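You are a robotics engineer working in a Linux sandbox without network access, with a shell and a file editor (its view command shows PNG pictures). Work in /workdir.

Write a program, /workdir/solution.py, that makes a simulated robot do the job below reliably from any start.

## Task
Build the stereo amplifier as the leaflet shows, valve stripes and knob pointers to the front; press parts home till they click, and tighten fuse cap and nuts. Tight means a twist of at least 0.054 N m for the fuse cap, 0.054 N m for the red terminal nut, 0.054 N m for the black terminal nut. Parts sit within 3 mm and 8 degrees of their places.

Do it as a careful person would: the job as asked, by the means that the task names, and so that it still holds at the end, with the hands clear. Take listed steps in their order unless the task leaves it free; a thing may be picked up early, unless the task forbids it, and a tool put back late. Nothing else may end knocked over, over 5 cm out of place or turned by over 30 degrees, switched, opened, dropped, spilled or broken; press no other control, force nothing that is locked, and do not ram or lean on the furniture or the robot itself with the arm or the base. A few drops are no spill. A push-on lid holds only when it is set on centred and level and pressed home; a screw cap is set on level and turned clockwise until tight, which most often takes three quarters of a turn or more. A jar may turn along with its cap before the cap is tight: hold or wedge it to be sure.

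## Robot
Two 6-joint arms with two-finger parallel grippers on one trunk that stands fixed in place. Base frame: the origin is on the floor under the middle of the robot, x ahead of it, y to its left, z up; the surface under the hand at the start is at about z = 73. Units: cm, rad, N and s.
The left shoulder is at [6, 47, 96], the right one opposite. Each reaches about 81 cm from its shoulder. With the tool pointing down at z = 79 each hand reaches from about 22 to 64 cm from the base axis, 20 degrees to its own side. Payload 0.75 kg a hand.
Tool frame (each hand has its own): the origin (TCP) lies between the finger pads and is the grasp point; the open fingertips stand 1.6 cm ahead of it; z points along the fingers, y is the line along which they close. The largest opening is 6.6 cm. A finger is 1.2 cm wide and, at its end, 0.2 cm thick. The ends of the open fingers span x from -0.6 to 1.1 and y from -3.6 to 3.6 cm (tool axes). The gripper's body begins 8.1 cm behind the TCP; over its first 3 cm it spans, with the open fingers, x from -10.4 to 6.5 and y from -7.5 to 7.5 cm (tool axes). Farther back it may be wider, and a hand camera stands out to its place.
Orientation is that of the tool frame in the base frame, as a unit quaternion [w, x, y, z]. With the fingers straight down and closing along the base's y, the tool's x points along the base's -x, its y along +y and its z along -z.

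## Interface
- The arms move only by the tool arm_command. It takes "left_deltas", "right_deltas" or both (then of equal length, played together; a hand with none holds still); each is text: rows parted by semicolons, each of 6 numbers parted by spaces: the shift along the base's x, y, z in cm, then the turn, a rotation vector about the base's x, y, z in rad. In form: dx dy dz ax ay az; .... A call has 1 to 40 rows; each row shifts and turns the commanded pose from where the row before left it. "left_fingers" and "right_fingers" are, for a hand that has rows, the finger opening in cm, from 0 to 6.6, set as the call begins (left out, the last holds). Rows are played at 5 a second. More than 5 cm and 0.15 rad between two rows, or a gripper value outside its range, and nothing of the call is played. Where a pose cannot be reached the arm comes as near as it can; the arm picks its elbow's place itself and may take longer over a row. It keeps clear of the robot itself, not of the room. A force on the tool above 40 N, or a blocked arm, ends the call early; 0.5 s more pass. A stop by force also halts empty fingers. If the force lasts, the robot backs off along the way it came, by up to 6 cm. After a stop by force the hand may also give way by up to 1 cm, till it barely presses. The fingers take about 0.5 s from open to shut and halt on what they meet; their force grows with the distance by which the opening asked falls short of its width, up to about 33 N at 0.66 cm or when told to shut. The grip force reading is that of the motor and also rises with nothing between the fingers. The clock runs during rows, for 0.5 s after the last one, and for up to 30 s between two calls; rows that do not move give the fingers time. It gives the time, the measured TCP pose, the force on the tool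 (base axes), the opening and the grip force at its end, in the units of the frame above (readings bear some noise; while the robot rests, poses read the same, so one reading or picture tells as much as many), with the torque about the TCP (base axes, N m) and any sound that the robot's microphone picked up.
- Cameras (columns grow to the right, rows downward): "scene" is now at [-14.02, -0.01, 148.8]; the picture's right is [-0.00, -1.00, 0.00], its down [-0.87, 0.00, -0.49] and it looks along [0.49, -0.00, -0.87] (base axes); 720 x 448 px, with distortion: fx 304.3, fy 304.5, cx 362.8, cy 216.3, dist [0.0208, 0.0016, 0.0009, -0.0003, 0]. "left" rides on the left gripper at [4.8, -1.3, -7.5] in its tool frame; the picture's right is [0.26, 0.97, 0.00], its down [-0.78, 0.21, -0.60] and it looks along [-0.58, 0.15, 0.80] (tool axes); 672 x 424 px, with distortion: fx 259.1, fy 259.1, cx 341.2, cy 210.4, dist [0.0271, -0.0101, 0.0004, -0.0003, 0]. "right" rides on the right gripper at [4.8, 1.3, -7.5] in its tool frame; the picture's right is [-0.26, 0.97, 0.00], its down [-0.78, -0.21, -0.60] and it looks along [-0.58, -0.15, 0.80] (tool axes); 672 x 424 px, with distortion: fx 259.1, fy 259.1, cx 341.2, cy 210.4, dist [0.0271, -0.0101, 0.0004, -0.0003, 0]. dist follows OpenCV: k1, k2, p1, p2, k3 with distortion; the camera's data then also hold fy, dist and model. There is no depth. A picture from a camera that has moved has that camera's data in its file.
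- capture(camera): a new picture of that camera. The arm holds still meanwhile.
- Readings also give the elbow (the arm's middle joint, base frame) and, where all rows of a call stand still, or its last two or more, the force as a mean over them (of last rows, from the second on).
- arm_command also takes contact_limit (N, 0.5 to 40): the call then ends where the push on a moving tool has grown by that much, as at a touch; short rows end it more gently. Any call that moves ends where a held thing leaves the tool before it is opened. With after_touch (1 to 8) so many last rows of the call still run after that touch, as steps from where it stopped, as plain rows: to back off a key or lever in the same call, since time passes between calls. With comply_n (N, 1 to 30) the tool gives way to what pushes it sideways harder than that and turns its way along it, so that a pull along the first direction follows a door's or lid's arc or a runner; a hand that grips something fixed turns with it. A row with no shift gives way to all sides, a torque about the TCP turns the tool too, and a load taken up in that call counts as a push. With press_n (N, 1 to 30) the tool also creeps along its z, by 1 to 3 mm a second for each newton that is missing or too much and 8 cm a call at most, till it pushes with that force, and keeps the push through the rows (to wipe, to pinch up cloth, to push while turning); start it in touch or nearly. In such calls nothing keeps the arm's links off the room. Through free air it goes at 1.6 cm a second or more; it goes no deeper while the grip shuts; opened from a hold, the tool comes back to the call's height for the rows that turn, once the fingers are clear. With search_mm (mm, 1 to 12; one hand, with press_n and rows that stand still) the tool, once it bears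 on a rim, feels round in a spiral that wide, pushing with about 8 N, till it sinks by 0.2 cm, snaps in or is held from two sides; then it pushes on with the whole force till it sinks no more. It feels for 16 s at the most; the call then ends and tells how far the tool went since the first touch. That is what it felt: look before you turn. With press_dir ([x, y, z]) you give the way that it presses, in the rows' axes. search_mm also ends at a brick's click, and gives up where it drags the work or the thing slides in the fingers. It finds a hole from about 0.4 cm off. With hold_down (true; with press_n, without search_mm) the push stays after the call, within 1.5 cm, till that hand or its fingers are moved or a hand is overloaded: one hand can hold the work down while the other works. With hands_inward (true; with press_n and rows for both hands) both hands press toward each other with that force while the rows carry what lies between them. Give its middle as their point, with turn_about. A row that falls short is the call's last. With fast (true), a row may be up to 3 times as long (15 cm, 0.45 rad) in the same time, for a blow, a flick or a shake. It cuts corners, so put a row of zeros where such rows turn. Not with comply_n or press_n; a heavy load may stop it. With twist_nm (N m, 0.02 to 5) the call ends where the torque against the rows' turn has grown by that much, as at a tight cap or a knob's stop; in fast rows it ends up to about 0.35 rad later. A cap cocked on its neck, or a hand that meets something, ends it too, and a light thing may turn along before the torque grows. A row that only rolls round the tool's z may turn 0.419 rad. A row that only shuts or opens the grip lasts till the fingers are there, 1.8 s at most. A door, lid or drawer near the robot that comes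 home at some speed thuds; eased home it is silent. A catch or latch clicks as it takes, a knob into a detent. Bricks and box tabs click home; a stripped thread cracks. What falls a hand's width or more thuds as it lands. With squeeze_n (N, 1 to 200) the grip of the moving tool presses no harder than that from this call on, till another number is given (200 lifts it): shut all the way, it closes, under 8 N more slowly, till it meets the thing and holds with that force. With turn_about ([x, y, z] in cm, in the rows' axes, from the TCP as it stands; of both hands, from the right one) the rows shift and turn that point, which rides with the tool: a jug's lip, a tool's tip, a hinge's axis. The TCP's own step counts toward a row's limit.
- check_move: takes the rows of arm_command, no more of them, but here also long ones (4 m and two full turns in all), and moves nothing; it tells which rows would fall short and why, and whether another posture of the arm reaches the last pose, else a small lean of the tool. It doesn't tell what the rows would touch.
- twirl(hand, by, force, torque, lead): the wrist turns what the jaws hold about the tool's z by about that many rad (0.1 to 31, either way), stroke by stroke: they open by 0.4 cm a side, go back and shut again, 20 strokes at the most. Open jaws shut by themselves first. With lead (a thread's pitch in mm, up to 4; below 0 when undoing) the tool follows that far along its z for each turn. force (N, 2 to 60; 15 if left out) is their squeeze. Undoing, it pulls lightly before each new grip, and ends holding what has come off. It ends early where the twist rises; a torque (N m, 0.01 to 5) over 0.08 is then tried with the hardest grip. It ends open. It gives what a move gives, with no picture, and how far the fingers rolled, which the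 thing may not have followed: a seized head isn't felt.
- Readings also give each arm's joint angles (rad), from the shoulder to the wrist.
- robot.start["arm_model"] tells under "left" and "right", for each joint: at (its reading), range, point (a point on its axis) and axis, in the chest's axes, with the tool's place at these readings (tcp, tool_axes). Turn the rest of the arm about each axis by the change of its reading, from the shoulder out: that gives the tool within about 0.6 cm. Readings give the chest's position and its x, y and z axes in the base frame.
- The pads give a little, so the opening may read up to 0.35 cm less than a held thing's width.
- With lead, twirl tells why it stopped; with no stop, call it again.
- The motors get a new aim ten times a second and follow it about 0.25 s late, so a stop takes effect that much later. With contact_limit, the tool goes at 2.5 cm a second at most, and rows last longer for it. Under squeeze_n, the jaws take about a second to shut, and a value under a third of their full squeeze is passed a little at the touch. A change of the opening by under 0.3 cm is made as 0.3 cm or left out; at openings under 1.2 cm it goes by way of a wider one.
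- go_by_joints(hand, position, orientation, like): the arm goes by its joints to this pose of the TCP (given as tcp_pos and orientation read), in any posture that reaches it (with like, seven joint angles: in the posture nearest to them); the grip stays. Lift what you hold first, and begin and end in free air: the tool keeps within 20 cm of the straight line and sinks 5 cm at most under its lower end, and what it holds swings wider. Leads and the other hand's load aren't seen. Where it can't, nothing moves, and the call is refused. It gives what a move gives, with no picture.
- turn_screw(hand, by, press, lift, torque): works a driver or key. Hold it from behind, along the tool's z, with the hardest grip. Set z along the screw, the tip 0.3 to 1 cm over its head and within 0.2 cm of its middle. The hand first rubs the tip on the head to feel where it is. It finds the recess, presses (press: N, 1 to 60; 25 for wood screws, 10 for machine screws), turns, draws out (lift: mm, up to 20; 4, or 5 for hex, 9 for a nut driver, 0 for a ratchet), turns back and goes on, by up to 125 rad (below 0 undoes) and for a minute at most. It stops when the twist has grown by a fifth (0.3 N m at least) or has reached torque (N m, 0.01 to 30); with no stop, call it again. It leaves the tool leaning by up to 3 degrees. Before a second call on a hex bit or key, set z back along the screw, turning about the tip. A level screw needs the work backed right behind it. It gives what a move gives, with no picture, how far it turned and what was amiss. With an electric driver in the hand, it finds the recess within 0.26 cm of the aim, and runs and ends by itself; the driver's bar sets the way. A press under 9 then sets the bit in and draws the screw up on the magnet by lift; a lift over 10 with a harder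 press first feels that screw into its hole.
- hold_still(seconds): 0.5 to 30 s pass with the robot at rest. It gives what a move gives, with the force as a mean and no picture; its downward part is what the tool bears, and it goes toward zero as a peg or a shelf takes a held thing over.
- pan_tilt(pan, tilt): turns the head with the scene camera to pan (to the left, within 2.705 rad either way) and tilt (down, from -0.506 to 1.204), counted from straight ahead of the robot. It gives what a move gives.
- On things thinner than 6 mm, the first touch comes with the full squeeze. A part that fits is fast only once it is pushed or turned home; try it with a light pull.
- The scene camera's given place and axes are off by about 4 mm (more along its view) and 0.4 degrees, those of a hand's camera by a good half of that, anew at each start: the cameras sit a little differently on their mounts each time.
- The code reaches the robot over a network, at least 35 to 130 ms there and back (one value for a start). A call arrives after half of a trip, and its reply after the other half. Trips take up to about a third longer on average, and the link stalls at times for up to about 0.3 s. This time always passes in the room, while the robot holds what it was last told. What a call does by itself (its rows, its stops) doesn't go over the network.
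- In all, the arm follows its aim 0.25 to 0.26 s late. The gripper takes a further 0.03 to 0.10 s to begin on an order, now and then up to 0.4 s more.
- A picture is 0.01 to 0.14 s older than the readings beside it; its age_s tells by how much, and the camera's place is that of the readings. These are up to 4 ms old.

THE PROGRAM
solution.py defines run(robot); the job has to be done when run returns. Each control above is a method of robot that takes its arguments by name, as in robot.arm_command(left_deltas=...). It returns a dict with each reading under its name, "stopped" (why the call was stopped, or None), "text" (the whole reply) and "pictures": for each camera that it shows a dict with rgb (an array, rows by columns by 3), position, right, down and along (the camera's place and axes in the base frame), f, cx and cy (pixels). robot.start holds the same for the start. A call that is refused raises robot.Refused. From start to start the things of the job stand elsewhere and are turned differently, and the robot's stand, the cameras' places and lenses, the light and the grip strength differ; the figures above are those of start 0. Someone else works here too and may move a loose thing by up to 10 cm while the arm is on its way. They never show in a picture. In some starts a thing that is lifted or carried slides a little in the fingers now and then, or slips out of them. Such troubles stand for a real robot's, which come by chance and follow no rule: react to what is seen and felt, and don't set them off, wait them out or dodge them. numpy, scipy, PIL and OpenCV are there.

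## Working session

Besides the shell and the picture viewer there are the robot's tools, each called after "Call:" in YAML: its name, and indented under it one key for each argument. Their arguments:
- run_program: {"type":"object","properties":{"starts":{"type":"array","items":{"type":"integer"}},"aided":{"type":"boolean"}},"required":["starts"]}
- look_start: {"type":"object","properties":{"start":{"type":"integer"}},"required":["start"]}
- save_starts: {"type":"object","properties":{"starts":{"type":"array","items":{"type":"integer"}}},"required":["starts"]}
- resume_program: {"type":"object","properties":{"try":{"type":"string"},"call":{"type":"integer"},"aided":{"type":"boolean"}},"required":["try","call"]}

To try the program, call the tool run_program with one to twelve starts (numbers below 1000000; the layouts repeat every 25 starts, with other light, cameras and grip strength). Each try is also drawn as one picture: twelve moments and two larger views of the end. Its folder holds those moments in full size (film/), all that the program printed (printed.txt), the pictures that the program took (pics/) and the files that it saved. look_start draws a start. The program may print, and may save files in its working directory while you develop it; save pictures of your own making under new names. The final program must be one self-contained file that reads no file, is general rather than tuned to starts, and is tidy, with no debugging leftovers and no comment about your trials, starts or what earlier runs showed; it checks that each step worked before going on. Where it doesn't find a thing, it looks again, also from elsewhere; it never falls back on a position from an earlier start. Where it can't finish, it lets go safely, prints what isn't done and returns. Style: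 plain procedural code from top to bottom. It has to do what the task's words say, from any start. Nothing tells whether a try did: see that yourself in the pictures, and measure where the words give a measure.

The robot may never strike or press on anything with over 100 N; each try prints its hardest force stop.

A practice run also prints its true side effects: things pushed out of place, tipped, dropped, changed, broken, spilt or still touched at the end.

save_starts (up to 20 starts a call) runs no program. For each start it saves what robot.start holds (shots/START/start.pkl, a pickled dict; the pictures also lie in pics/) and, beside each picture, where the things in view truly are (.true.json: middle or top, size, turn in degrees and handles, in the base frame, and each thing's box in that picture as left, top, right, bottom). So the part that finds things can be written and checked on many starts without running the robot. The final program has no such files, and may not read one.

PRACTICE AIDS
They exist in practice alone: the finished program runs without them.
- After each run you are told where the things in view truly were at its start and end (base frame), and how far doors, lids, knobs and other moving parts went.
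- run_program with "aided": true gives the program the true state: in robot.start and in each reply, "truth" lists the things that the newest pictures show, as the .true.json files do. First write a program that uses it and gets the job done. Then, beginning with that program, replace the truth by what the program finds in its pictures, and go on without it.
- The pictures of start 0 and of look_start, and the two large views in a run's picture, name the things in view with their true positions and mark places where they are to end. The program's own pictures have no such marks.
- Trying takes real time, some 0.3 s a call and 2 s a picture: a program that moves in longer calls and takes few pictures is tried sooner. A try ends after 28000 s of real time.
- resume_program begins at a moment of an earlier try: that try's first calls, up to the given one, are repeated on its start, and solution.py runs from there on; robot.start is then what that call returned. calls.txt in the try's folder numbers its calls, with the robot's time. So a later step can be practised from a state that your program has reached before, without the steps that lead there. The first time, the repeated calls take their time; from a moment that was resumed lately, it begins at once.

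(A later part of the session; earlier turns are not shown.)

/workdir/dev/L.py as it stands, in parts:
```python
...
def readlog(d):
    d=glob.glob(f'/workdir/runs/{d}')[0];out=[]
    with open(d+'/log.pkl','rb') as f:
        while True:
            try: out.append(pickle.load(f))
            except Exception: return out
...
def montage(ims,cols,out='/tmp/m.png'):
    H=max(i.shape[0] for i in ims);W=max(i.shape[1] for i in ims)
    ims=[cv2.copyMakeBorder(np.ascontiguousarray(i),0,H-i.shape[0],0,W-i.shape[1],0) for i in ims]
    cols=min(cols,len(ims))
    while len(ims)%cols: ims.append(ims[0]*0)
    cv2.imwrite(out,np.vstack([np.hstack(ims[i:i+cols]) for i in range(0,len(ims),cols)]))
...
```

```bash
cd /workdir && cat src/55_locate.py src/56_fit.py src/57_survey.py
```

```text
# ---------------------------------------------------------------------------
# Finding where a camera is from the bench's edges, and calibrating the arms.
# ---------------------------------------------------------------------------

VIEW_DOUBT = np.diag(np.repeat([0.03, 0.0008], 3) ** 2)
# Lines of sight of a hand's camera that pass its open fingers, and how unwelcome each is.
CLEAR_SIGHTS = np.array([(0, -0.5, 1), (0, -0.25, 1), (0, 0.15, 1)])
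SIGHT_COSTS = np.array([0, 0.1, 0.5])


def hues(rgb):
    """Brightness and two colour ratios, on scales where a change of light is a shift."""
    red, green, blue = np.moveaxis(np.log(np.maximum(rgb, 0) + 12), -1, 0)
    return np.stack([0.2 * (red + green + blue), 2 * (red - blue), 2 * (2 * green - red - blue)], -1)


def pixel_grid(view, step):
    pixels = np.mgrid[4:view["size"][0]:step, 4:view["size"][1]:step].reshape(2, -1).T.astype(float)
    return pixels[in_sight(view, pixels)]


def best_likeness(view, points, colours, moves):
    """Of several rigid moves of coloured points, the one after which the picture looks most like them."""
    picture = hues(cv2.GaussianBlur(view["image"], (0, 0), 1.5))
    expected = hues(colours)
    scores = []
    for move in moves:
        pixels = project(view, apply(move, points))
        shown = in_sight(view, pixels)
        if shown.mean() < 0.3:
            scores.append(-1)
            continue
        a, b = sample(picture, pixels[shown]), expected[shown]
        a, b = a - a.mean(0), b - b.mean(0)
        scores.append(np.sum(a * b) / np.sqrt(np.sum(a * a) * np.sum(b * b) + 1e-9))
    return moves[int(np.argmax(scores))]


def roughly_align(view, model, pivot):
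    """Turns a view about a pivot until its colours agree with the model."""
    eye, ways = view["pose"][:3, 3], unit(rays(view, pixel_grid(view, 9)))
    first, depth, normal = cast(model, eye, ways)
    colours = shaded(model, first, normal)
    known = (colours[:, 0] >= 0) & (depth < 45)
    points, move = (eye + ways * depth[:, None])[known], np.eye(4)
    for step, count in ((0.045, 4), (0.015, 2)):
        turns = np.array(list(itertools.product(range(-count, count + 1), repeat=3))) * step
        move = best_likeness(view, points, colours[known],
                             [frame(pivot, rot(turn)) @ frame(-pivot) @ move for turn in turns])
    view["pose"] = inverse(move) @ view["pose"]


def align(view, model, others, spans, doubt):
    """Moves a view until the model's edges lie on the picture's. Gives what the picture told."""
    guess, firmness = view["pose"], np.linalg.inv(doubt)
    for span in spans:
        expected = outline(view, model, others, 6 if span > 3 else 4)
        edges = find_edges(view, expected, span)
        for share in (0.7, 0.5, 0.3, 0.25):
            miss, slope = edge_errors(view, edges)
            slopes = -np.hstack([slope, np.cross(edges["point"] - view["pose"][:3, 3], slope)])
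            weight = edges["weight"] * trust(miss, share * span + 0.3) * 2 / span
            told = {"pose": view["pose"], "firmness": slopes.T @ (slopes * weight[:, None]),
                    "pull": slopes.T @ (weight * miss)}
            view["pose"] = nudged(view["pose"], np.linalg.solve(
                told["firmness"] + firmness, told["pull"] - firmness @ difference(view["pose"], guess)))
    told["match"] = np.sum(edges["weight"] * trust(miss, 1.0)) / (expected["weight"].sum() + 10)
    return told


def camera_slopes(hand, q):
    """A hand camera's pose, and how it changes with each of the arm's errors."""
    base = base_error(hand)
    tool, points, axes = arm_chain(hand, q + ARMS[hand]["errors"][:6])
    camera = base @ tool @ camera_mount(hand)
    eye, turn, none = camera[:3, 3], tool[:3, :3], np.zeros((3, 3))
    shifts = [np.cross(axes, eye - apply(base, points)).T, turn, none, np.eye(3),
              np.cross(np.eye(3), eye - shoulder(hand)).T]
    return camera, np.block([shifts, [axes.T, none, turn, none, np.eye(3)]])


def estimate_errors(hand):
    """Fits the arm's errors to the camera poses that pictures of the bench have told."""
    arm = ARMS[hand]
    settled = len(arm["sightings"]) > 6
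    for _ in range(1 if settled else 3):
        firmness = np.diag(ERROR_SPREAD ** -2)
        pull = -firmness @ arm["errors"]
        for told in arm["sightings"]:
            camera, slopes = camera_slopes(hand, told["q"])
            soften = np.linalg.inv(np.eye(6) + told["firmness"] @ VIEW_DOUBT)
            strain = soften @ (told["pull"] + told["firmness"] @ difference(told["pose"], camera))
            weight = 1 / (1 + settled * strain @ VIEW_DOUBT @ strain / 6)
            firmness += weight * slopes.T @ soften @ told["firmness"] @ slopes
            pull += weight * slopes.T @ strain
        arm["doubt"] = np.linalg.inv(firmness)
        arm["errors"] = arm["errors"] + arm["doubt"] @ pull


def mark_robot(view):
    """Notes where, and how far off, a hand's view shows its own fingers and the other arm."""
    blocks = [apply(true_tool(hand), finger_pieces(arm["opening"])) for hand, arm in ARMS.items()]
    other = OTHER[view["hand"]]
    balls = arm_balls(other, ARMS[other]["q"], ARMS[other]["opening"], loaded=False)
    balls = balls[np.linalg.norm(balls[:, :3] - true_tool(other)[:3, 3], axis=1) > 8.5]
    corners = np.array(list(itertools.product((-0.75, 0.75), repeat=3)))
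    blocks = np.vstack(blocks + [balls[:, None, :3] + balls[:, None, 3:] * corners])
    local = apply(inverse(view["pose"]), blocks)
    pixels = (local[..., :2] / np.maximum(local[..., 2:], 0.3) * view["f"] + view["centre"]).astype(np.int32)
    depth = local[..., 2].mean(1)
    for k in np.argsort(-depth)[:np.sum(depth > 0)]:
        cv2.fillConvexPoly(view["robot depth"], cv2.convexHull(pixels[k]), float(depth[k]))


def take_view(hand):
    """A picture from a hand, placed by the bench's edges; it also refines the arm's calibration."""
    arm = ARMS[hand]
    view = make_view(WORLD["robot"].capture(camera=hand)["pictures"][hand])
    arm["local error"] = np.eye(4)
    guess, slopes = camera_slopes(hand, arm["q"])
    doubt = slopes @ arm["doubt"] @ slopes.T + VIEW_DOUBT
    blur = view["f"][0] * math.sqrt(np.trace(doubt[3:, 3:]) + np.trace(doubt[:3, :3]) / 400)
    view.update(pose=guess, hand=hand)
    mark_robot(view)
    if blur > 15:
        roughly_align(view, WORLD["fixtures"], true_tool(hand)[:3, 3])
    spans = [span for span in (14, 9, 6, 4) if span < 3 * blur] + [2.5]
    told = align(view, WORLD["fixtures"], parts_model(), spans, doubt * (4 if blur > 3 else 1))
    view["match"] = told["match"]
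    if told["match"] < 0.45:
        view["pose"] = guess
    elif len(arm["sightings"]) < 40 and all(np.abs(arm["q"] - old["q"]).max() > 0.15 for old in arm["sightings"]):
        arm["sightings"].append(dict(told, q=arm["q"]))
        estimate_errors(hand)
    arm["local error"] = view["pose"] @ inverse(camera_slopes(hand, arm["q"])[0])
    return view


def eyes_around(target, distances, elevations):
    """Places from which to look at a target."""
    distance, up, around = (a.ravel() for a in np.meshgrid(distances, np.radians(elevations), SPINS))
    return target + (distance * [np.cos(up) * np.cos(around), np.cos(up) * np.sin(around), np.sin(up)]).T


def share_seen(model, points, eyes):
    """For each eye, the share of the points that the model leaves in sight."""
    return np.mean([cast(model, point, eyes - point)[1] > np.linalg.norm(eyes - point, axis=1)
                    for point in points], 0)


def look_from(hand, target, eyes, costs, novelty=0.0):
    """A view of a target from the cheapest of the given places that the hand's camera can get to, or None."""
    arm, mount = ARMS[hand], camera_mount(hand)
    sights = pointing(CLEAR_SIGHTS @ mount[:3, :3].T)
    holds = np.array([[rot(roll * Z) @ sight.T for roll in SPINS[::2]] for sight in sights])
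    tools = np.tile(np.eye(4), (len(eyes),) + holds.shape[:2] + (1, 1))
    tools[..., :3, :3] = pointing(target - eyes)[:, None, None] @ holds
    tools[..., :3, 3] = eyes[:, None, None] - tools[..., :3, :3] @ mount[:3, 3]
    q = joints_for(hand, tools, 0.1)
    costs = costs[:, None, None] + SIGHT_COSTS[:, None] + 0.3 * posture_cost(q) + 0.1 * np.abs(q - arm["q"]).max(-1)
    for told in arm["sightings"] if novelty else []:
        costs += novelty * np.exp(-np.sum(((q - told["q"]) * (2, 2, 2, 1.5, 1.5, 0.6)) ** 2, -1) / 2)
    order = np.argsort(np.nan_to_num(costs, nan=np.inf), axis=None)[:np.isfinite(costs).sum()]
    model, tries = all_obstacles(hand), 0
    for some in np.array_split(order, 1 + len(order) // 200):
        balls = moved_balls(tools.reshape(-1, 4, 4)[some], SHUT_HAND + WIDE_OPEN * HAND_SPREAD)
        for k in some[room(model, balls, 2).min(-1, initial=2) > 1.3][:3]:
            if travel(hand, q.reshape(-1, 6)[k], WIDE_OPEN):
                return take_view(hand)
            tries += 1
        if tries > 8:
            break
    return None


def find_bench():
    """Finds the chassis, and with it the mat and the racks, with the head's camera."""
    model = bench_model()
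    eye = np.array([-40.0, 0, 70])
    ways = unit(np.mgrid[-17:18:1.2, -48:48:1.2, MAT_LEVEL:0:10].reshape(3, -1).T - eye)
    first, depth, normal = cast(model, eye, ways)
    points, colours = eye + ways * depth[:, None], shaded(model, first, normal)
    for pan, tilt in ((0, 0.9), (0.3, 0.8), (-0.3, 0.8)):
        WORLD["robot"].pan_tilt(pan=pan, tilt=tilt)
        view = make_view(WORLD["robot"].capture(camera="scene")["pictures"]["scene"])
        bench = frame((46, 0, TABLE_HEIGHT - TABLE_LEVEL))
        for step, count in ((2.5, 9), (1.0, 2), (0.4, 2)):
            span = range(-count, count + 1)
            moves = [nudged(bench, step * np.array([i, j, 0, 0, 0, 0.03 * k]))
                     for i in span for j in span for k in range(-2, 3)]
            bench = best_likeness(view, points, colours, moves)
        stated = view["pose"]
        told = align(view, placed(model, bench), None, (4, 3, 2), np.diag(np.repeat([1.0, 0.01], 3) ** 2))
        if told["match"] > 0.3:
            bench = stated @ inverse(view["pose"]) @ bench
            WORLD["bench"] = frame((*bench[:2, 3], TABLE_HEIGHT - TABLE_LEVEL), rot(rotvec(bench) * Z))
            WORLD["fixtures"] = placed(model, WORLD["bench"])
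            WORLD["surroundings"] = surroundings_model()
            return True
    return False
# ---------------------------------------------------------------------------
# Fitting a part's pose to pictures.
# ---------------------------------------------------------------------------

NOISE = np.random.default_rng(0).normal(size=(6, 1200, 6))
RESTING_SPREAD = np.array([0.4, 0.4, 0.25, 0.08, 0.08, 0.2])


def part_edges(view, model, others):
    """The edge points of a part that a view shows. Glass hides nothing."""
    glass = np.all(model["colour"] == GLASS, 1)
    found = [outline(view, chosen(model, ~glass), others, 3.5)]
    if glass.any():
        found.append(outline(view, dict(model, weight=model["weight"] * glass), others, 3.5))
    return joined(found)


def pose_slopes(slope, points, pivot, spread):
    """How each edge moves in its picture, for a shift along or a turn about each axis of a pivot by its spread."""
    return np.hstack([slope @ pivot[:3, :3], np.cross(points - pivot[:3, 3], slope) @ pivot[:3, :3]]) * spread


def stepped(pose, pivot, step):
    return pivot @ nudged(np.eye(4), step) @ inverse(pivot) @ pose


def search_step(views, outlines, pivot, spread, taken, reach):
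    """The step, in units of the spread, that puts most of the outlines on edges; found by a swarm of guesses."""
    offsets = np.arange(-36, 36.1, 0.75)
    slopes = np.vstack([pose_slopes(edge_slopes(view, edges), edges["point"], pivot, spread)
                        for view, edges in zip(views, outlines)]).astype(np.float32)
    strength = np.vstack([edge_strength(view, edges, offsets) for view, edges in zip(views, outlines)])
    weight = np.concatenate([edges["weight"] for edges in outlines])
    some = slice(0, None, 1 + len(weight) // 400)
    slopes, strength, weight = slopes[some], strength[some], weight[some] / (weight[some].sum() + 5)
    gain = strength / (strength + 20)
    gain -= 0.6 * ndimage.uniform_filter1d(gain, 13)
    blur = reach * np.sqrt(weight @ np.sum(slopes ** 2, 1))
    steps = np.zeros((40, 6))
    for k, noise in enumerate(NOISE):
        size = 1.3 * 0.55 ** k
        steps = np.vstack([steps, np.repeat(steps, 30, 0) + reach * size * noise])
        table = ndimage.gaussian_filter1d(ndimage.maximum_filter1d(gain, 1 + 2 * int(0.2 * blur * size)),
                                          0.5 + 0.2 * blur * size)
        index = ((steps.astype(np.float32) @ slopes.T - offsets[0]) / 0.75 + 0.5).clip(0, len(offsets) - 1)
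        scores = table[np.arange(len(table)), index.astype(int)] @ weight - 0.002 * np.sum((taken + steps) ** 2, 1)
        steps = steps[np.argsort(-scores)[:40]]
    return steps[:5].mean(0)


def fit_pose(model, views, others, guess, pivot, spread, reaches=(1.0, 0.4)):
    """A model's pose near a guess, and the share of its edges that the views confirm."""
    taken = np.zeros(6)
    for reach in reaches + (0,):
        pose = stepped(guess, pivot, taken * spread)
        outlines = [part_edges(view, placed(model, pose), others) for view in views]
        if reach:
            taken += search_step(views, outlines, stepped(pivot, pivot, taken * spread), spread, taken, reach)
    found = [find_edges(view, edges, 2.5) for view, edges in zip(views, outlines)]
    miss, slope = (np.concatenate(column) for column in zip(*map(edge_errors, views, found)))
    found = joined(found)
    slopes = pose_slopes(slope, found["point"], stepped(pivot, pivot, taken * spread), spread)
    for scale in (2.5, 1.8, 1.4, 1.2, 1.2):
        weighted = slopes.T * found["weight"] * trust(miss, scale) * 0.5
        step = np.linalg.solve(weighted @ slopes + np.eye(6), weighted @ miss - taken)
        taken, miss = taken + step, miss - slopes @ step
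    match = found["weight"] @ trust(miss, 2.0) / (joined(outlines)["weight"].sum() + 5)
    return stepped(guess, pivot, taken * spread), match


def evidence(model, views, others):
    """Grows with each edge of a model that the views have, and falls with each that they lack."""
    total = 0
    for view in views if model["weight"].any() else []:
        edges = part_edges(view, model, others)
        strength = edge_strength(view, edges, np.linspace(-1.2, 1.2, 3)).max(1)
        total += edges["weight"] @ (strength / (strength + 12) - 0.42)
    return total


def like_turns(part):
    """The turns of a part that move only its stripe, pointer or pins."""
    if part["symmetry"] == 2:
        middle = frame(Z * part["top"] / 2)
        faces = [turned(angle, Y) for angle in SPINS[::6]] + [turned(angle, X) for angle in SPINS[6::12]]
        return [middle @ face @ turned(spin, Z) @ inverse(middle) for face in faces for spin in (0, np.pi / 2)]
    return [turned(spin, Z) for spin in (np.radians(np.arange(0, 360, 8)) if part["symmetry"] == 1 else [0])]


def resting_pose(part, views):
    """A part's pose, whichever way round it is; its match; and by how much that way round beats any other."""
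    model, others = part["model"], joined([WORLD["fixtures"], parts_model(part)])
    marks = (model["centre"][:, 1] != 0) | (model["form"] == BOX)
    marks[0] = False
    upright = part["symmetry"] == 1 and part["pose"][2, 2] > 0.9
    fits, guess = [], part["pose"]
    for _ in range(1 if upright or part["symmetry"] == 2 or not part["rests"] else 3):
        fits.append(fit_pose(chosen(model, ~marks), views, others, guess, frame(middle_of(part, guess)),
                             RESTING_SPREAD)[0])
        guess = fits[-1] @ frame(Z * (part["top"] + part["foot"]), rot(np.pi * Y))
    ways = []
    for pose in fits[-2:]:
        body = evidence(placed(chosen(model, ~marks), pose), views, others)
        ways += [(body + evidence(placed(dict(model, weight=marks * 1.0), pose @ turn), views, others), pose @ turn)
                 for turn in like_turns(part)]
    best, pose = max(ways, key=lambda way: way[0])
    rivals = [score for score, other in ways if np.linalg.norm(difference(other, pose)[3:]) > 0.7]
    pose, match = fit_pose(model, views, others, pose, frame(middle_of(part, pose)), 0.5 * RESTING_SPREAD, (0.5,))
    return pose, match, best - max(rivals, default=-np.inf)
def calibrate_arms():
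    """Each hand looks at the chassis in many postures, from well above it at first."""
    for hand in SIDE:
        drive(hand, [home_joints(hand)])
    for hand, side in SIDE.items():
        target = on_bench((-1, 7 * side, 0))[:3, 3]
        for distance in (24, 22, 18, 16, 16, 16):
            eyes = eyes_around(target, [distance], (45, 60, 75))
            look_from(hand, target, eyes, np.zeros(len(eyes)), novelty=3)
        go_home(hand)


def survey_views(distance, elevations):
    views = []
    for hand, side in SIDE.items():
        for x, y in ((-16, 8), (-16, 26), (-16, 43), (-2, 44), (13, 42), (11, 24), (-3, 26)):
            target = on_bench((x, y * side, MAT_LEVEL))[:3, 3]
            eyes = eyes_around(target, [distance], elevations)
            views.append(look_from(hand, target, eyes, -3 * eyes[:, 2] / distance, novelty=0.5))
        go_home(hand)
    return [view for view in views if view]
```

```bash
cd /workdir && cat src/60_plan.py src/62_inspect.py src/67_screw.py; sed -n '/^def screw_down/,/^def step/p' dev/main16.py
```

```text
# ---------------------------------------------------------------------------
# Choosing grasps. A part that no hand can take straight to its seat is set down
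# on the way, turned or within the other hand's reach, and taken anew.
# ---------------------------------------------------------------------------

PITCHES = np.radians([0, 180] + [side * angle for side in (1, -1)
                                 for angle in (15, 25, 35, 45, 53, 60, 68, 90, 115, 127, 135, 150)])
FINGER_GAP = 0.55
TRANSFER_COST = 3.0


def pinch_point(part):
    """The point of the tool at which it pinches a part."""
    return FINGERTIP - Z * min(0.1 + 0.3 * part["radius"], 0.7)


def grasps(part):
    """Poses of the tool in the part's frame, by pitch (camera up if positive) and spin."""
    return np.array([[frame(part["grip"] * Z, rot(spin * Z) @ rot(pitch * Y) @ DOWN) for spin in SPINS]
                     for pitch in PITCHES]) @ frame(-pinch_point(part))


def posture_cost(q):
    cost = 2.0 * np.exp(-np.minimum(q - JOINT_LOW, JOINT_HIGH - q) / 0.22).sum(-1)
    return np.nan_to_num(cost + 0.03 * np.abs(q[..., 5]) + 0.1 * np.abs(q[..., 3]), nan=np.inf)


def grasp_costs(part, tools, model, rise=2.0, roll=0.05):
    """For each hand and grasp, how awkward it is; infinite if it is out of reach or the hand has no room."""
    costs = np.full((2,) + tools.shape[:2], np.inf, np.float32)
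    worth = (np.abs(tools[..., 2, 1]) < roll) & (tools[..., 2, 2] < -0.3)
    if part["symmetry"] == 2:
        worth &= np.arange(len(SPINS)) % 6 == 0
    for k, hand in enumerate(SIDE):
        low, high = (joints_for(hand, frame(z * Z) @ tools[worth], 0.1) for z in (0, rise))
        costs[k][worth] = (posture_cost(low) + posture_cost(high)) / 2
    worth &= np.isfinite(costs).any(0)
    tools = tools[worth]
    balls = SHUT_HAND + 2 * (part["radius"] + FINGER_GAP) * HAND_SPREAD
    spare = room(model, moved_balls(tools, balls), 1.0).min(-1, initial=1.0)
    costs[:, worth] += (np.where(spare > -0.05, 3 * np.exp(-spare.clip(-0.1) / 0.2), np.inf)
                        + 1.5 * (1 + tools[:, 2, 2]) + 8 * tools[:, 2, 1] ** 2)
    return costs


def ways_round(pose, costs, count):
    """A place's poses and grasp costs for so many equal turns of the part about its axis."""
    return [(pose @ turned(SPINS[k], Z), np.roll(costs, -k, 2)) for k in range(0, len(SPINS), len(SPINS) // count)]


def free_spots(part, model):
    """Well spread places on the mat, in the bench's frame, where there is room for a part."""
    edge = 1.5 + part["top"] / 2
    spots = np.mgrid[MAT_X[0] + edge:4, MAT_Y[0] + edge:MAT_Y[1] - edge].reshape(2, -1).T
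    points = apply(WORLD["bench"], np.column_stack([spots, np.full(len(spots), MAT_LEVEL + 0.8)]))
    upright = chosen(model, model["centre"][:, 2] > TABLE_HEIGHT + 1.05)
    spare = room(upright, np.column_stack([points, np.full(len(points), part["radius"])]), 6)
    spare -= 0.005 * np.abs(points[:, 1])
    found = []
    while spare.max() > 0.8 and len(found) < 16:
        found.append(spots[np.argmax(spare)])
        spare[np.linalg.norm(spots - found[-1], axis=1) < 5.5] = 0
    return found


def resting_places(part, model):
    places = []
    for x, y in free_spots(part, model):
        if "standing" in part["rests"]:
            places.append(on_bench((x, y, MAT_LEVEL)))
        if "lying" in part["rests"]:
            places += [on_bench((x, y, MAT_LEVEL + part["radius"]), rot(yaw * Z) @ rot(np.pi / 2 * Y))
                       @ frame(-part["top"] / 2 * Z) for yaw in SPINS[::2]]
    upright = chosen(model, model["centre"][:, 2] > TABLE_HEIGHT + 1.05)
    body = np.array([(0, side * part["radius"], z, 0.5) for side in (-1, 0, 1)
                     for z in np.linspace(part["foot"], part["top"], 5)])
    places = [pose for pose in places if room(upright, moved_balls(pose, body), 1).min() > 0]
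    holes = [on_bench(hole) for name, hole in RACK_HOLES if name == part["name"] and "rack" in part["rests"]]
    return places + [pose for pose in holes if room(parts_model(part), np.r_[pose[:3, 3] + Z, 1][None], 1) > 0]


def plan_transfer(part, seat):
    """The first move on the best way to a seat: its hand, grasp and where it puts the part. None if there is none."""
    model, table = obstacles(part), grasps(part)
    here = grasp_costs(part, part["pose"] @ table, model, roll=0.55)
    at_seat = grasp_costs(part, seat @ table, model, part["rise"] + 1.5)
    if part["fastening"] == "screw":
        at_seat = np.mean([np.roll(at_seat, k, 2) for k in range(5)], 0)
    options = [(pose, costs, True) for pose, costs in ways_round(seat, at_seat, part["symmetry"])]
    onward = np.min([costs for _, costs, _ in options], 0)
    if (here + onward).min() > 1.5 + TRANSFER_COST:
        rests = [way for pose in resting_places(part, model) for way in ways_round(
            pose, grasp_costs(part, pose @ table, model) + 0.3 * (1 - pose[2, 2]), 4 if part["symmetry"] == 2 else 24)]
        for _ in range(2):
            remaining = [TRANSFER_COST + (costs + onward).min() for _, costs in rests]
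            for (_, costs), extra in zip(rests, remaining):
                onward = np.minimum(onward, costs + extra)
        options += [(pose, costs + extra, False) for (pose, costs), extra in zip(rests, remaining)]
    place, costs, last = min(options, key=lambda option: (here + option[1]).min())
    k, pitch, spin = np.unravel_index(np.argmin(here + costs), here.shape)
    cost = (here + costs).min()
    if np.isinf(cost):
        return None
    return {"hand": list(SIDE)[k], "grasp": table[pitch, spin], "place": place, "last": last, "cost": cost}
# ---------------------------------------------------------------------------
# Looking at a part closely, where it rests and in the hand.
# ---------------------------------------------------------------------------

# How far a part may shift and turn in the fingers, about the tool's axes.
GRIP_SPREAD = np.array([0.25, 0.06, 0.25, 0.03, 0.12, 0.03])


def axis_points(part, shares):
    return apply(part_pose(part), np.outer(shares, Z * part["top"]))


def look_closely(part, views):
    """One more view of a resting part, from a new direction that tells which way round it is."""
    target = middle_of(part)
    distance = 7 + part["top"] + 1.5 * part["radius"]
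    eyes = eyes_around(target, (distance, distance + 5), (20, 35, 50, 70))
    ways = unit(eyes - target)
    local = ways @ part["pose"][:3, :3]
    telling = -local[:, 0] if part["name"].endswith("valve") else np.abs(local[:, 2])
    costs = (0.2 * np.linalg.norm(eyes - target, axis=1) - 2.5 * np.minimum(telling, 0.8)
             - 4 * share_seen(obstacles(part), axis_points(part, (0.1, 0.5, 1)), eyes))
    for view in views:
        costs += 3 * np.exp(-np.sum((ways - unit(view["pose"][:3, 3] - target)) ** 2, 1) / 0.4)
    for hand in sorted(SIDE, key=lambda hand: np.linalg.norm(shoulder(hand) - target)):
        go_home(OTHER[hand])
        view = look_from(hand, target, eyes, costs)
        if view:
            return [view]
    return []


def inspect(part):
    """Finds out just how a part rests. Tells whether it is where it was thought to be."""
    views = look_closely(part, [])
    for _ in range(4 if views else 0):
        views += look_closely(part, views)
        pose, match, margin = resting_pose(part, views)
        log("inspect", part, pose, views, match, margin)
        if match < 0.35:
            return False
        part["pose"] = pose
        if margin > 15:
            break
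    return bool(views)


def watch(part):
    """A view of a held part's foot from the free hand, across the holding hand's line of sight."""
    hand, target = part["hand"], part_pose(part)[:3, 3]
    balls = moved_balls(true_tool(hand), SHUT_HAND + ARMS[hand]["opening"] * HAND_SPREAD)
    model = joined([obstacles(part)] + [solid(BALL, ball[:3], [ball[3]] * 3, SHINY) for ball in balls])
    eyes = eyes_around(target, (11, 14, 18, 23), (12, 22, 35, 50))
    own = unit((true_tool(hand) @ camera_mount(hand))[:3, 3] - target)
    points = np.vstack([axis_points(part, (0, 0.25, 0.5)), target + part["radius"] * np.array([X, Y, -X, -Y])])
    costs = (0.2 * np.linalg.norm(eyes - target, axis=1) + 2 * (unit(eyes - target) @ own) ** 2
             - 6 * share_seen(model, points, eyes))
    return look_from(OTHER[hand], target + 0.2 * part["top"] * Z, eyes, costs)


def measure_in_hand(part, views, pitches=(0,), spread=GRIP_SPREAD):
    """Fits a held part's pose to views taken where the hand now is. Tells whether they show the part."""
    tool = true_tool(part["hand"])
    pivot, others = tool @ frame(pinch_point(part)), joined([WORLD["fixtures"], parts_model(part)])
    pose, match = max((fit_pose(part["model"], views, others, stepped(part_pose(part), pivot, np.r_[0, 0, 0, pitch * Y]),
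                                pivot, spread) for pitch in pitches), key=lambda fit: fit[1])
    log("held", part, pose, views, match)
    if match > 0.25:
        part["pose"] = inverse(tool) @ pose
    return match > 0.25
def screw_down(part):
    table, point = part["pose"] @ grasps(part), pinch_point(part)
    costs = grasp_costs(part, table, obstacles(part)) + 10 * (1 + table[..., 2, 2])
    lengths = (3, 5, 8, 12, 16, 20)
    runs = np.array([np.max([np.roll(costs, k, 2) for k in range(length + 1)], 0) + 20 / length for length in lengths])
    for flat in np.argsort(runs, axis=None)[:np.isfinite(runs).sum()]:
        n, k, pitch, spin = np.unravel_index(flat, runs.shape)
        hand, tools = list(SIDE)[k], table[pitch, spin - np.arange(lengths[n] + 1)]
        path = joints_for(hand, tools)
        if np.abs(np.diff(path, axis=0)).max() < 0.6:
            break
    else:
        return False
    log("screw", hand, np.degrees(PITCHES[pitch]), lengths[n])
    height = clearing_height(part, tools[0])
    if not (go_home(OTHER[hand]) and travel(hand, joints_for(hand, shifted(tools[0], height * Z)), loose_opening(part))):
        return False
    lower(hand, point, apply(tools[0], point), stairs(height), 0.08)
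    for stroke in range(1 + 72 // lengths[n]):
        command(hand, [STILL] * 5, fingers=0, squeeze_n=20)
        twists = []
        for i in range(1, len(path), 2):
            reply = drive(hand, list(path[i:i + 2]))
            twists.append(-np.array(reply[hand + "_torque"]) @ tool_pose(hand, ARMS[hand]["q"])[:3, 2])
            if twists[-1] > 0.16:
                break
        log("stroke", np.array(twists), apply(true_tool(hand), point) - apply(tools[0], point), ARMS[hand]["opening"], ARMS[hand]["force"])
        command(hand, [STILL] * 2, fingers=loose_opening(part))
        if twists[-1] > 0.16:
            break
        drive(hand, list(path[-2::-1]), rest=1)
        lower(hand, point, apply(tools[0], point), (0,), 0.1)
    lift(hand, height + 1)
    return twists[-1] > 0.16
def screw_down(part):
    table, point = part["pose"] @ grasps(part), pinch_point(part)
    costs = grasp_costs(part, table, obstacles(part)) + 10 * (1 + table[..., 2, 2])
    lengths = (3, 5, 8, 12, 16, 20)
    runs = np.array([np.max([np.roll(costs, k, 2) for k in range(length + 1)], 0) + 60 / length for length in lengths])
    for flat in np.argsort(runs, axis=None)[:np.isfinite(runs).sum()]:
        n, k, pitch, spin = np.unravel_index(flat, runs.shape)
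        hand, tools = list(SIDE)[k], table[pitch, spin - np.arange(lengths[n] + 1)]
        path = joints_for(hand, tools)
        if np.abs(np.diff(path, axis=0)).max() < 0.6: break
    else: return False
    log("screw", hand, np.degrees(PITCHES[pitch]), lengths[n])
    height = clearing_height(part, tools[0])
    if not (go_home(OTHER[hand]) and travel(hand, joints_for(hand, shifted(tools[0], height * Z)), loose_opening(part))): return False
    lower(hand, point, apply(tools[0], point), stairs(height), 0.08);tight=0
    for stroke in range(1 + 24*13 // lengths[n]):
        command(hand, [STILL] * 5, fingers=0, squeeze_n=(12,6,12,25)[tight])
        reply = drive(hand, list(path[1:] if not tight else path[1:4]),**({} if tight else dict(twist_nm=.1)))
        log("stroke", -np.array(reply[hand + "_torque"]) @ tool_pose(hand, ARMS[hand]["q"])[:3, 2],float(ARMS[hand]['q'][5]-path[0][5]), apply(true_tool(hand), point) - apply(tools[0], point), ARMS[hand]["opening"], ARMS[hand]["force"])
        command(hand, [STILL] * 2, fingers=loose_opening(part))
        k=np.argmin(np.abs(path-ARMS[hand]['q']).sum(1))
        if reply['stopped'] or tight: tight+=1
        if tight==4: break
        drive(hand, list(path[max(k-1,0)::-1]), rest=1)
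        lower(hand, point, apply(tools[0], point), (0,), 0.1)
    lift(hand, height + 1)
    return tight
def step(name,seat):
```

```bash
cd /workdir && sed -n '/== cartridge/,/== pilot/p' runs/019_start11/out.txt | cut -c1-150 | head -24; grep -n -i "stop" runs/019_start11/calls.txt | cut -c1-200 | head; echo; sed -n '/== smoothing/,$p' runs/019_start15/out.txt | grep -v sink | cut -c1-150 | head -40; echo; sed -n '/== output transformer/,$p' runs/019_start16/out.txt | cut -c1-150 | head -30
```

```text
== cartridge fuse 64 t 155.9 cpu 11
  68 inspect [66, 68] [0.56 0.65] d [0.1 -1.4 -0.3] [-3 -2 -0] [0.64 inf]
  plan right -25 True 1.5
  70 before [70] [0.64] d [-0.2 0.2 -0.0] [0 0 -0] [0.65]
  80 grip [0.09 0.02 0.07] 0.49
   [81] ['stopped in row 8 (right hand): the force on the tool passed its limit at 40 N (the readings are from after the stop); the commanded pose is 
  82 held [82] [0.59] d [4.3 7.8 1.9] [15 -8 0] [0.51]
  PUT FAILED
    83 sink [136.9 -353.0 -49.0] [10.4 -9.6 14.6] 0 F [2 -0 0]
    84 push [136.9 -353.0 -49.0] [10.4 -9.6 14.6] 0 F [1 -1 0]
  clicked False TRUE [7.3 -35.5 -3.6] yaw -105.0 tilt 0 z [-5.2 -2.0]
== pilot lamp jewel 87 t 188.8 cpu 12

== smoothing capacitor 422 t 595.6 cpu 28
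  427 inspect [425, 427] [0.62 0.40] d [-0.4 -0.2 -0.4] [0 0 -0] [0.62 26.26]
  plan left 60 False 7.9
  429 before [429] [0.67] d [-0.3 -0.1 0.1] [-0 -0 0] [0.62]
  436 grip [0.01 0.02 -0.05] 2.85
  438 held [438] [0.67] d [0.6 0.1 0.1] [-0 -1 0] [0.85]
  PUT FAILED
    453 push [-2.8 -1.6 12.6] [0.5 0.2 0.0] 3 F [-3 -4 2]
    454 push [-3.1 -1.5 12.6] [0.6 0.2 -0.1] 0 F [-0 -0 0]
== small driver valve 456 t 670.6 cpu 33
  460 inspect [458, 460] [0.70 0.60] d [-0.6 -0.2 -0.1] [-0 1 1] [0.55 7.19]
  462 inspect [458, 460, 462] [0.70 0.60 0.51] d [0.5 0.4 0.2] [1 -1 0] [0.58 15.05]
  plan right -15 True 1.1
  pick failed
  466 inspect [464, 466] [0.73 0.58] d [0.2 0.1 -0.0] [-0 0 -0] [0.54 7.58]
  468 inspect [464, 466, 468] [0.73 0.58 0.55] d [-0.2 0.0 0.0] [0 -0 1] [0.52 15.24]
  plan right -15 True 1.1
  pick failed
  472 inspect [470, 472] [0.62 0.52] d [0.3 -0.6 0.1] [-1 -0 -3] [0.50 5.56]
  474 inspect [470, 472, 474] [0.62 0.52 0.71] d [0.1 -0.0 0.1] [0 -0 0] [0.54 14.65]
  476 inspect [470, 472, 474, 476] [0.62 0.52 0.71 0.64] d [0.0 -0.0 -0.1] [-0 0 -0] [0.56 15.15]
  plan right -15 True 1.1
  pick failed
== output valve 476 t 720.6 cpu 41

== output transformer 307 t 451.4 cpu 23
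  312 inspect [309, 312] [0.35 0.39] d [-40.9 -24.4 1.2] [-62 131 106] [0.79 38.14]
  plan left -45 True 2.4
  314 before [314] [0.54] d [0.0 -0.2 0.5] [0 0 -1] [0.79]
  315 grip [0.19 -0.97 -1.94] 6.39
  pick failed
== smoothing capacitor 317 t 479.9 cpu 24
  322 inspect [319, 322] [0.59 0.60] d [-55.4 18.1 -0.2] [-58 -170 -0] [0.57 15.04]
  plan left 90 False 8.7
  pick failed
  328 inspect [325, 328] [0.55 0.61] d [0.1 0.1 0.1] [0 0 0] [0.54 14.88]
  331 inspect [325, 328, 331] [0.55 0.61 0.60] d [0.0 -0.0 0.0] [0 -0 -0] [0.56 16.82]
  plan left 90 False 8.8
  pick failed
  337 inspect [334, 337] [0.60 0.62] d [0.0 0.2 -0.1] [0 -0 -0] [0.58 14.91]
  340 inspect [334, 337, 340] [0.60 0.62 0.59] d [-0.0 -0.0 0.0] [0 -0 0] [0.59 16.97]
  plan left 90 False 8.7
  pick failed
== small driver valve 341 t 568.6 cpu 37
  345 inspect [343, 345] [0.71 0.64] d [0.5 0.5 0.3] [0 -0 0] [0.60 9.88]
  347 inspect [343, 345, 347] [0.71 0.64 0.57] d [0.1 -0.0 -0.1] [-0 -0 0] [0.64 19.90]
  plan right -15 True 1.1
  pick failed
  351 inspect [349, 351] [0.78 0.74] d [0.0 -0.2 -0.1] [-0 1 -1] [0.63 14.66]
  353 inspect [349, 351, 353] [0.78 0.74 0.69] d [-0.0 -0.1 0.1] [0 -0 -0] [0.62 20.56]
  plan right -15 True 1.1
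  pick failed
  357 inspect [355, 357] [0.72 0.65] d [0.1 -0.1 0.1] [-0 -0 -0] [0.60 9.82]
  359 inspect [355, 357, 359] [0.72 0.65 0.57] d [-0.0 0.2 -0.1] [0 0 0] [0.64 20.43]
  plan right -15 True 1.1
```

```bash
cd /workdir && cat dev/L.py dev/x.py dev/vf.py; head -3 runs/019_start11/calls.txt | cut -c1-300
```

```text
import glob,pickle,sys,os,time
for _f in sorted(glob.glob('/workdir/src/[0-8]*.py')): exec(compile(open(_f).read(),_f,'exec'))
np.set_printoptions(precision=3,suppress=True,linewidth=170)
def rpose(r,h):
    q=r[h+'_orientation']
    return frame(r[h+'_tcp_pos'],Rotation.from_quat([q[1],q[2],q[3],q[0]]).as_matrix())
def rq(r,h): return np.delete(r[h+'_joint angles'],2)
def cpose(c):
    u,_,v=np.linalg.svd(np.column_stack([c['right'],c['down'],c['along']])); return frame(c['position'],u@v)
def grid(im,x0,y0,sc,step=50):
    im=cv2.resize(im,None,fx=sc,fy=sc,interpolation=cv2.INTER_CUBIC)
    for x in range(0,800,step):
        u=int((x-x0+.5)*sc); cv2.line(im,(u,0),(u,8),(0,255,255),1); cv2.putText(im,str(x),(u+2,18),0,.4,(0,255,255))
        for y in range(0,500,step): cv2.drawMarker(im,(u,int((y-y0+.5)*sc)),(0,255,255),0,4)
    for y in range(0,500,step):
        v=int((y-y0+.5)*sc); cv2.putText(im,str(y),(2,v+4),0,.4,(0,255,255))
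    return im
def fq(r,h):
    q0=rq(r,h);q=q0.copy()
    T,P,A=arm_chain(h,q);J=np.c_[np.cross(A,T[:3,3]-P),A].T;Je=(np.cross(A,P[2]-P)*(np.arange(6)<2)[:,None]).T
    w=1/np.repeat([.004,.0006,.0005,.0005,.004],3)
    b=np.r_[difference(rpose(r,h),T),np.zeros(6),r[h+'_elbow']-P[2]];M=np.vstack([J,np.eye(6),Je])
    d=np.linalg.lstsq(M*w[:,None],b*w,rcond=None)[0]
    return q+d
exec(open('/workdir/dev/old.py').read())
def readlog(d):
    d=glob.glob(f'/workdir/runs/{d}')[0];out=[]
    with open(d+'/log.pkl','rb') as f:
        while True:
            try: out.append(pickle.load(f))
            except Exception: return out
def pic(e):
    p=list(e[3]['pictures'].values())[0];return dict(p,rgb=cv2.imdecode(p['rgb'],1))
def tri(pairs):
    A=np.zeros((3,3));b=np.zeros(3)
    for v,p in pairs:
        d=unit(rays(v,p));M=np.eye(3)-np.outer(d,d);A+=M;b+=M@v['pose'][:3,3]
    return np.linalg.solve(A,b)
def draw(v,points,sc=2,col=(255,0,255),im=None):
    if im is None: im=cv2.resize(v['image'].clip(0,255).astype('uint8')[:,:,::-1],None,fx=sc,fy=sc,interpolation=cv2.INTER_CUBIC)
    for p in project(v,points): cv2.circle(im,tuple(((p+.5)*sc*16-8).astype(int)),12,col,-1,cv2.LINE_AA,4)
    return im
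def montage(ims,cols,out='/tmp/m.png'):
    H=max(i.shape[0] for i in ims);W=max(i.shape[1] for i in ims)
    ims=[cv2.copyMakeBorder(np.ascontiguousarray(i),0,H-i.shape[0],0,W-i.shape[1],0) for i in ims]
    cols=min(cols,len(ims))
    while len(ims)%cols: ims.append(ims[0]*0)
    cv2.imwrite(out,np.vstack([np.hstack(ims[i:i+cols]) for i in range(0,len(ims),cols)]))
def restore(d):
    WORLD['bench']=d['bench'];WORLD['fixtures']=placed(bench_model(),d['bench']);WORLD['surroundings']=surroundings_model()
    for h in SIDE: ARMS[h]=dict({'local error':np.eye(4)},load=None,**d['arms'][h])
    WORLD['parts']=[dict(new_part(n,p),hand=h,fitted=f) for n,p,h,f in d['parts']]
    for p in WORLD['parts']:
        if p['hand']: ARMS[p['hand']]['load']=p
def views_of(run,want=None):
    """{call number: view}; restores the world of the last one"""
    log=readlog(run);out={}
    for a,e in zip(log,log[1:]):
        if e[1]=='v' and (want is None or e[0] in want):
            v=make_view(pic(a));d=e[2];restore(d);h=d['hand']
            v.update(hand=h,pose=camera_slopes(h,ARMS[h]['q'])[0]);mark_robot(v)
            v.update(pose=d['pose'],match=d['match'],state=d,n=e[0],truth=a[3].get('truth'),q=ARMS[h]['q']);out[e[0]]=v
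    return out
def crop(v,c,r,size=300,points=None,gain=1,label=None,up=Z):
    """an upright, centred crop of radius r cm round the point c"""
    eye=v['pose'][:3,3];z=unit(c-eye);x=unit(np.cross(z,up));d=np.linalg.norm(c-eye)
    w=dict(pose=frame(eye,np.c_[x,np.cross(z,x),z]),f=np.ones(2)*size/2/r*d,centre=np.ones(2)*(size-1)/2)
    g=np.mgrid[:size,:size].T.astype(float);m=project(v,eye+10*rays(w,g)).astype('f4')
    im=cv2.remap(v['image'],m,None,cv2.INTER_CUBIC).clip(0,255)
    im=np.ascontiguousarray((255*(im/255)**(1/gain)).astype('uint8')[:,:,::-1])
    for P,col in zip(points or [],((255,0,255),(0,255,0),(0,255,255))):
        for p in project(w,P): cv2.circle(im,tuple((p*16).astype(int)),8,col,-1,cv2.LINE_AA,4)
    cv2.putText(im,str(v.get('n','') if label is None else label),(2,12),0,.4,(0,255,255));return im
def closeups(name):
    C=[c for c in pickle.load(open('/tmp/close.pkl','rb')) if any(n in c['name'] for n in name.split('|'))]
    for c in C:
        for v in c['views']: v['image']=v['image'].astype('f4')
    return C
import os
os.environ['OMP_NUM_THREADS']='1';os.environ['OPENBLAS_NUM_THREADS']='1'
import L
from L import *
cv2.setNumThreads(1)
DOWN=np.diag([-1.,1,-1])
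def rv(*a): return rot(np.radians(a))
class Rec:
    """records every call; pictures are kept as PNG bytes"""
    def __init__(s,robot):
        s.robot=robot; s.start=robot.start; s.Refused=robot.Refused; s.n=0; s.f=open('log.pkl','wb'); s.put('start',{},robot.start); s.truth=robot.start.get('truth'); s.all_truth=[]
    def put(s,name,k,r):
        r=dict(r); r['pictures']={c:dict(p,rgb=cv2.imencode('.png',p['rgb'],[16,1])[1]) for c,p in r.get('pictures',{}).items()}
        pickle.dump((s.n,name,k,r),s.f); s.f.flush()
    def note(s,name,data): pickle.dump((s.n,name,data,{}),s.f); s.f.flush()
    def __getattr__(s,name):
        def f(**k):
            r=getattr(s.robot,name)(**k); s.n+=1; s.put(name,k,r); s.last=r; s.t=r.get('t') or s.__dict__.get('t',0)
            if r.get('truth'): s.truth=r['truth'];s.all_truth+=r['truth']
            x=[l for l in r['text'].split('\n') if not l.startswith(('left_','right_','t:','chest','head','left joints','right joints','taken','stops so far'))]
            if x: print(f'   [{s.n}]',x)
            return r
        return f
_take=L.take_view
def take_view(h):
    v=_take(h);R=WORLD['robot'];v['n']=R.n
    R.note('v',dict(pose=v['pose'],hand=h,match=v['match'],bench=WORLD['bench'],arms={k:{x:a[x] for x in ('q','opening','errors','stated mount','local error')} for k,a in ARMS.items()},
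        parts=[(p['name'],p['pose'],p['hand'],p['fitted']) for p in WORLD['parts']]))
    return v
L.take_view=take_view
"""vf.py run size n[,n..]: the fits logged at these calls; 'f' after a number shows whole pictures"""
from L import *
run=sys.argv[1];size=int(sys.argv[2]);lg=readlog(run);ims=[]
F={e[0]:e[2] for e in lg if e[1]=='fit'};ns=[(int(a.rstrip('f')),a.endswith('f')) for a in sys.argv[3:]]
V=views_of(run,{v for n,_ in ns for v in (F[n]['views'] if n in F else [n])})
for n,full in ns:
    for k in (F[n]['views'] if n in F else [n]):
        v=V[k];restore(v['state']);P=[]
        if n in F:
            f=F[n];part=WORLD['parts'][f['index']];P=part_edges(v,placed(part['model'],f['pose']),joined([WORLD['fixtures'],parts_model(part)]))['point']
        B=outline(v,WORLD['fixtures'],parts_model())['point']
        if full or n not in F:
            im=draw(v,B,size/424,(0,255,0));im=draw(v,P,size/424,im=im) if len(P) else im;cv2.putText(im,str(k),(2,12),0,.4,(0,255,255));ims.append(im)
        else: ims.append(crop(v,apply(f['pose'],Z*part['top']*.3),part['top']*.55+1.5,size,[P,B],1.3))
montage(ims,max(1,1600//max(i.shape[1] for i in ims)))
1 1.2 s pan_tilt
2 1.2 s capture
3 5.4 s arm_command
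```

```bash
cd /workdir/dev && cat > cl.py <<'E'
"""cl.py run lo hi hand: the calls in short"""
from L import *
run,lo,hi,h=sys.argv[1],int(sys.argv[2]),int(sys.argv[3]),sys.argv[4]
for n,name,k,r in readlog(run):
    if lo<=n<=hi and r:
        d=[x for x in k if x.endswith('deltas')];rows=np.array([[float(v) for v in x.split()] for x in k[d[0]].split(';')]) if d else None
        print(n,name[:3],d[0][0] if d else k.get('camera',''),'%d %s'%(len(rows),rows.sum(0).round(2)) if d else '',{a:b for a,b in k.items() if a not in d and a!='camera'} or '',r[h+'_tcp_pos'],'F',np.round(r[h+'_force']),'T',r[h+'_torque'],r[h+'_opening'],'STOP' if r['stopped'] else '')
E
python3 cl.py 019_start11 78 83 right; python3 cl.py 019_start15 438 446 left;python3 cl.py 019_start15 452 457 left;  python3 cl.py 019_start16 313 318 left; python3 cl.py 019_start16 338 342 left; grep -n "\['stop" ../runs/019_*/out.txt | cut -c1-150; python3 vf.py 019_start15 260 440 438f; cp /tmp/m.png /tmp/a.png;  python3 vf.py 019_start16 260 314f 340f; cp /tmp/m.png /tmp/b.png; python3 vf.py 019_start11 260 70 82f; python3 -c "
from L import *
montage([cv2.imread('/tmp/%s.png'%x) for x in 'abm'],1)"
```

```text
78 arm r 2 [-0.04  0.29 -0.2   0.    0.    0.  ]  [60.77, -36.14, 78.56] F [ 2. -0.  3.] T [-0.06, 0.16, 0.11] 1.69 
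79 arm r 2 [-0.05  0.04 -0.11  0.    0.    0.  ]  [60.63, -36.12, 78.38] F [ 2. -0.  3.] T [-0.01, 0.22, 0.09] 1.69 
80 arm r 4 [0. 0. 0. 0. 0. 0.] {'squeeze_n': 200, 'right_fingers': 0.0} [60.62, -36.09, 78.38] F [-2. -0.  4.] T [0.06, 0.16, 0.08] 0.49 
81 arm r 8 [ 0.82 -0.22  6.76  0.01 -0.05 -0.  ]  [60.38, -36.46, 78.71] F [ 1.  0. -5.] T [0.07, 0.11, 0.03] 0.49 STOP
452 arm l 40 [-2.75 -9.53  1.29 -0.98  0.2   1.17]  [26.5, 49.72, 77.79] F [-4. -4.  2.] T [0.25, -0.12, -0.02] 2.85 
453 arm l 8 [ 4.2  -0.15  1.65 -0.19 -0.17  0.21]  [30.51, 49.58, 79.44] F [-3. -4.  2.] T [0.3, -0.08, 0.01] 2.85 
454 arm l 2 [-0.04 -0.05  0.07  0.02 -0.01 -0.  ]  [30.48, 49.59, 79.44] F [-0. -0.  0.] T [-0.16, 0.03, -0.01] 2.85 
455 arm l 3 [0. 0. 0. 0. 0. 0.] {'left_fingers': 4.02} [30.5, 49.61, 79.4] F [3. 2. 0.] T [-0.19, 0.12, -0.06] 4.05 
456 arm l 5 [-0.14 -0.11  3.93  0.   -0.01 -0.01]  [30.38, 49.54, 82.74] F [ 5.  3. -6.] T [0.19, -0.12, 0.09] 4.05 
457 arm r 14 [ 17.78  26.29 -21.61  -0.4   -0.65   0.54] {'right_fingers': 6.6} [30.36, 49.52, 82.84] F [ 4.  4. -6.] T [0.21, -0.14, 0.11] 4.05 
313 arm l 32 [-2.   -1.66 -2.53 -1.12 -0.01 -2.11] {'left_fingers': 6.220000000000001} [32.4, 55.84, 80.96] F [-5. -2.  3.] T [-0.12, 0.24, -0.06] 6.21 
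338 arm r 20 [  0.27 -56.02  21.95  -0.52   0.33  -0.17]  [32.01, 56.94, 82.84] F [ 6.  2. -5.] T [0.17, -0.23, -0.02] 6.21 
339 arm r 17 [  2.38  55.82 -17.26   0.7    0.76  -1.51] {'right_fingers': 6.6} [32.01, 56.94, 82.84] F [ 6.  3. -5.] T [0.13, -0.22, -0.01] 6.21 
../runs/019_start11/out.txt:7:   [81] ['stopped in row 8 (right hand): the force on the tool passed its limit at 40 N (the readings are from after the
../runs/019_start11/out.txt:73:   [197] ['stopped in row 5 (left hand): the force on the tool passed its limit at 50 N (the readings are from after th
../runs/019_start11/out.txt:74:   [198] ['stopped in row 5 (left hand): the force on the tool passed its limit at 51 N (the readings are from after th
../runs/019_start11/out.txt:167:   [337] ['stopped in row 2 (left hand): the force on the tool passed its limit at 40 N (the readings are from after t
../runs/019_start18/out.txt:164:   [314] ['stopped in row 4 (left hand): the held thing left the tool; the commanded pose is now the measured one']Traceback (most recent call last):
  File "/workdir/dev/cl.py", line 7, in <module>
    print(n,name[:3],d[0][0] if d else k.get('camera',''),'%d %s'%(len(rows),rows.sum(0).round(2)) if d else '',{a:b for a,b in k.items() if a not in d and a!='camera'} or '',r[h+'_tcp_pos'],'F',np.round(r[h+'_force']),'T',r[h+'_torque'],r[h+'_opening'],'STOP' if r['stopped'] else '')
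                                                                                                                                                                               ~^^^^^^^^^^^^^^
KeyError: 'right_tcp_pos'
Traceback (most recent call last):
  File "/workdir/dev/cl.py", line 7, in <module>
    print(n,name[:3],d[0][0] if d else k.get('camera',''),'%d %s'%(len(rows),rows.sum(0).round(2)) if d else '',{a:b for a,b in k.items() if a not in d and a!='camera'} or '',r[h+'_tcp_pos'],'F',np.round(r[h+'_force']),'T',r[h+'_torque'],r[h+'_opening'],'STOP' if r['stopped'] else '')
                                                                                                                                                                               ~^^^^^^^^^^^^^^
KeyError: 'left_tcp_pos'
Traceback (most recent call last):
  File "/workdir/dev/cl.py", line 7, in <module>
    print(n,name[:3],d[0][0] if d else k.get('camera',''),'%d %s'%(len(rows),rows.sum(0).round(2)) if d else '',{a:b for a,b in k.items() if a not in d and a!='camera'} or '',r[h+'_tcp_pos'],'F',np.round(r[h+'_force']),'T',r[h+'_torque'],r[h+'_opening'],'STOP' if r['stopped'] else '')
                                                                                                                                                                               ~^^^^^^^^^^^^^^
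KeyError: 'left_tcp_pos'
Traceback (most recent call last):
  File "/workdir/dev/cl.py", line 7, in <module>
    print(n,name[:3],d[0][0] if d else k.get('camera',''),'%d %s'%(len(rows),rows.sum(0).round(2)) if d else '',{a:b for a,b in k.items() if a not in d and a!='camera'} or '',r[h+'_tcp_pos'],'F',np.round(r[h+'_force']),'T',r[h+'_torque'],r[h+'_opening'],'STOP' if r['stopped'] else '')
                                                                                                                                                                               ~^^^^^^^^^^^^^^
KeyError: 'left_tcp_pos'
Traceback (most recent call last):
  File "/workdir/dev/vf.py", line 8, in <module>
    v=V[k];restore(v['state']);P=[]
      ~^^^
KeyError: 440
```

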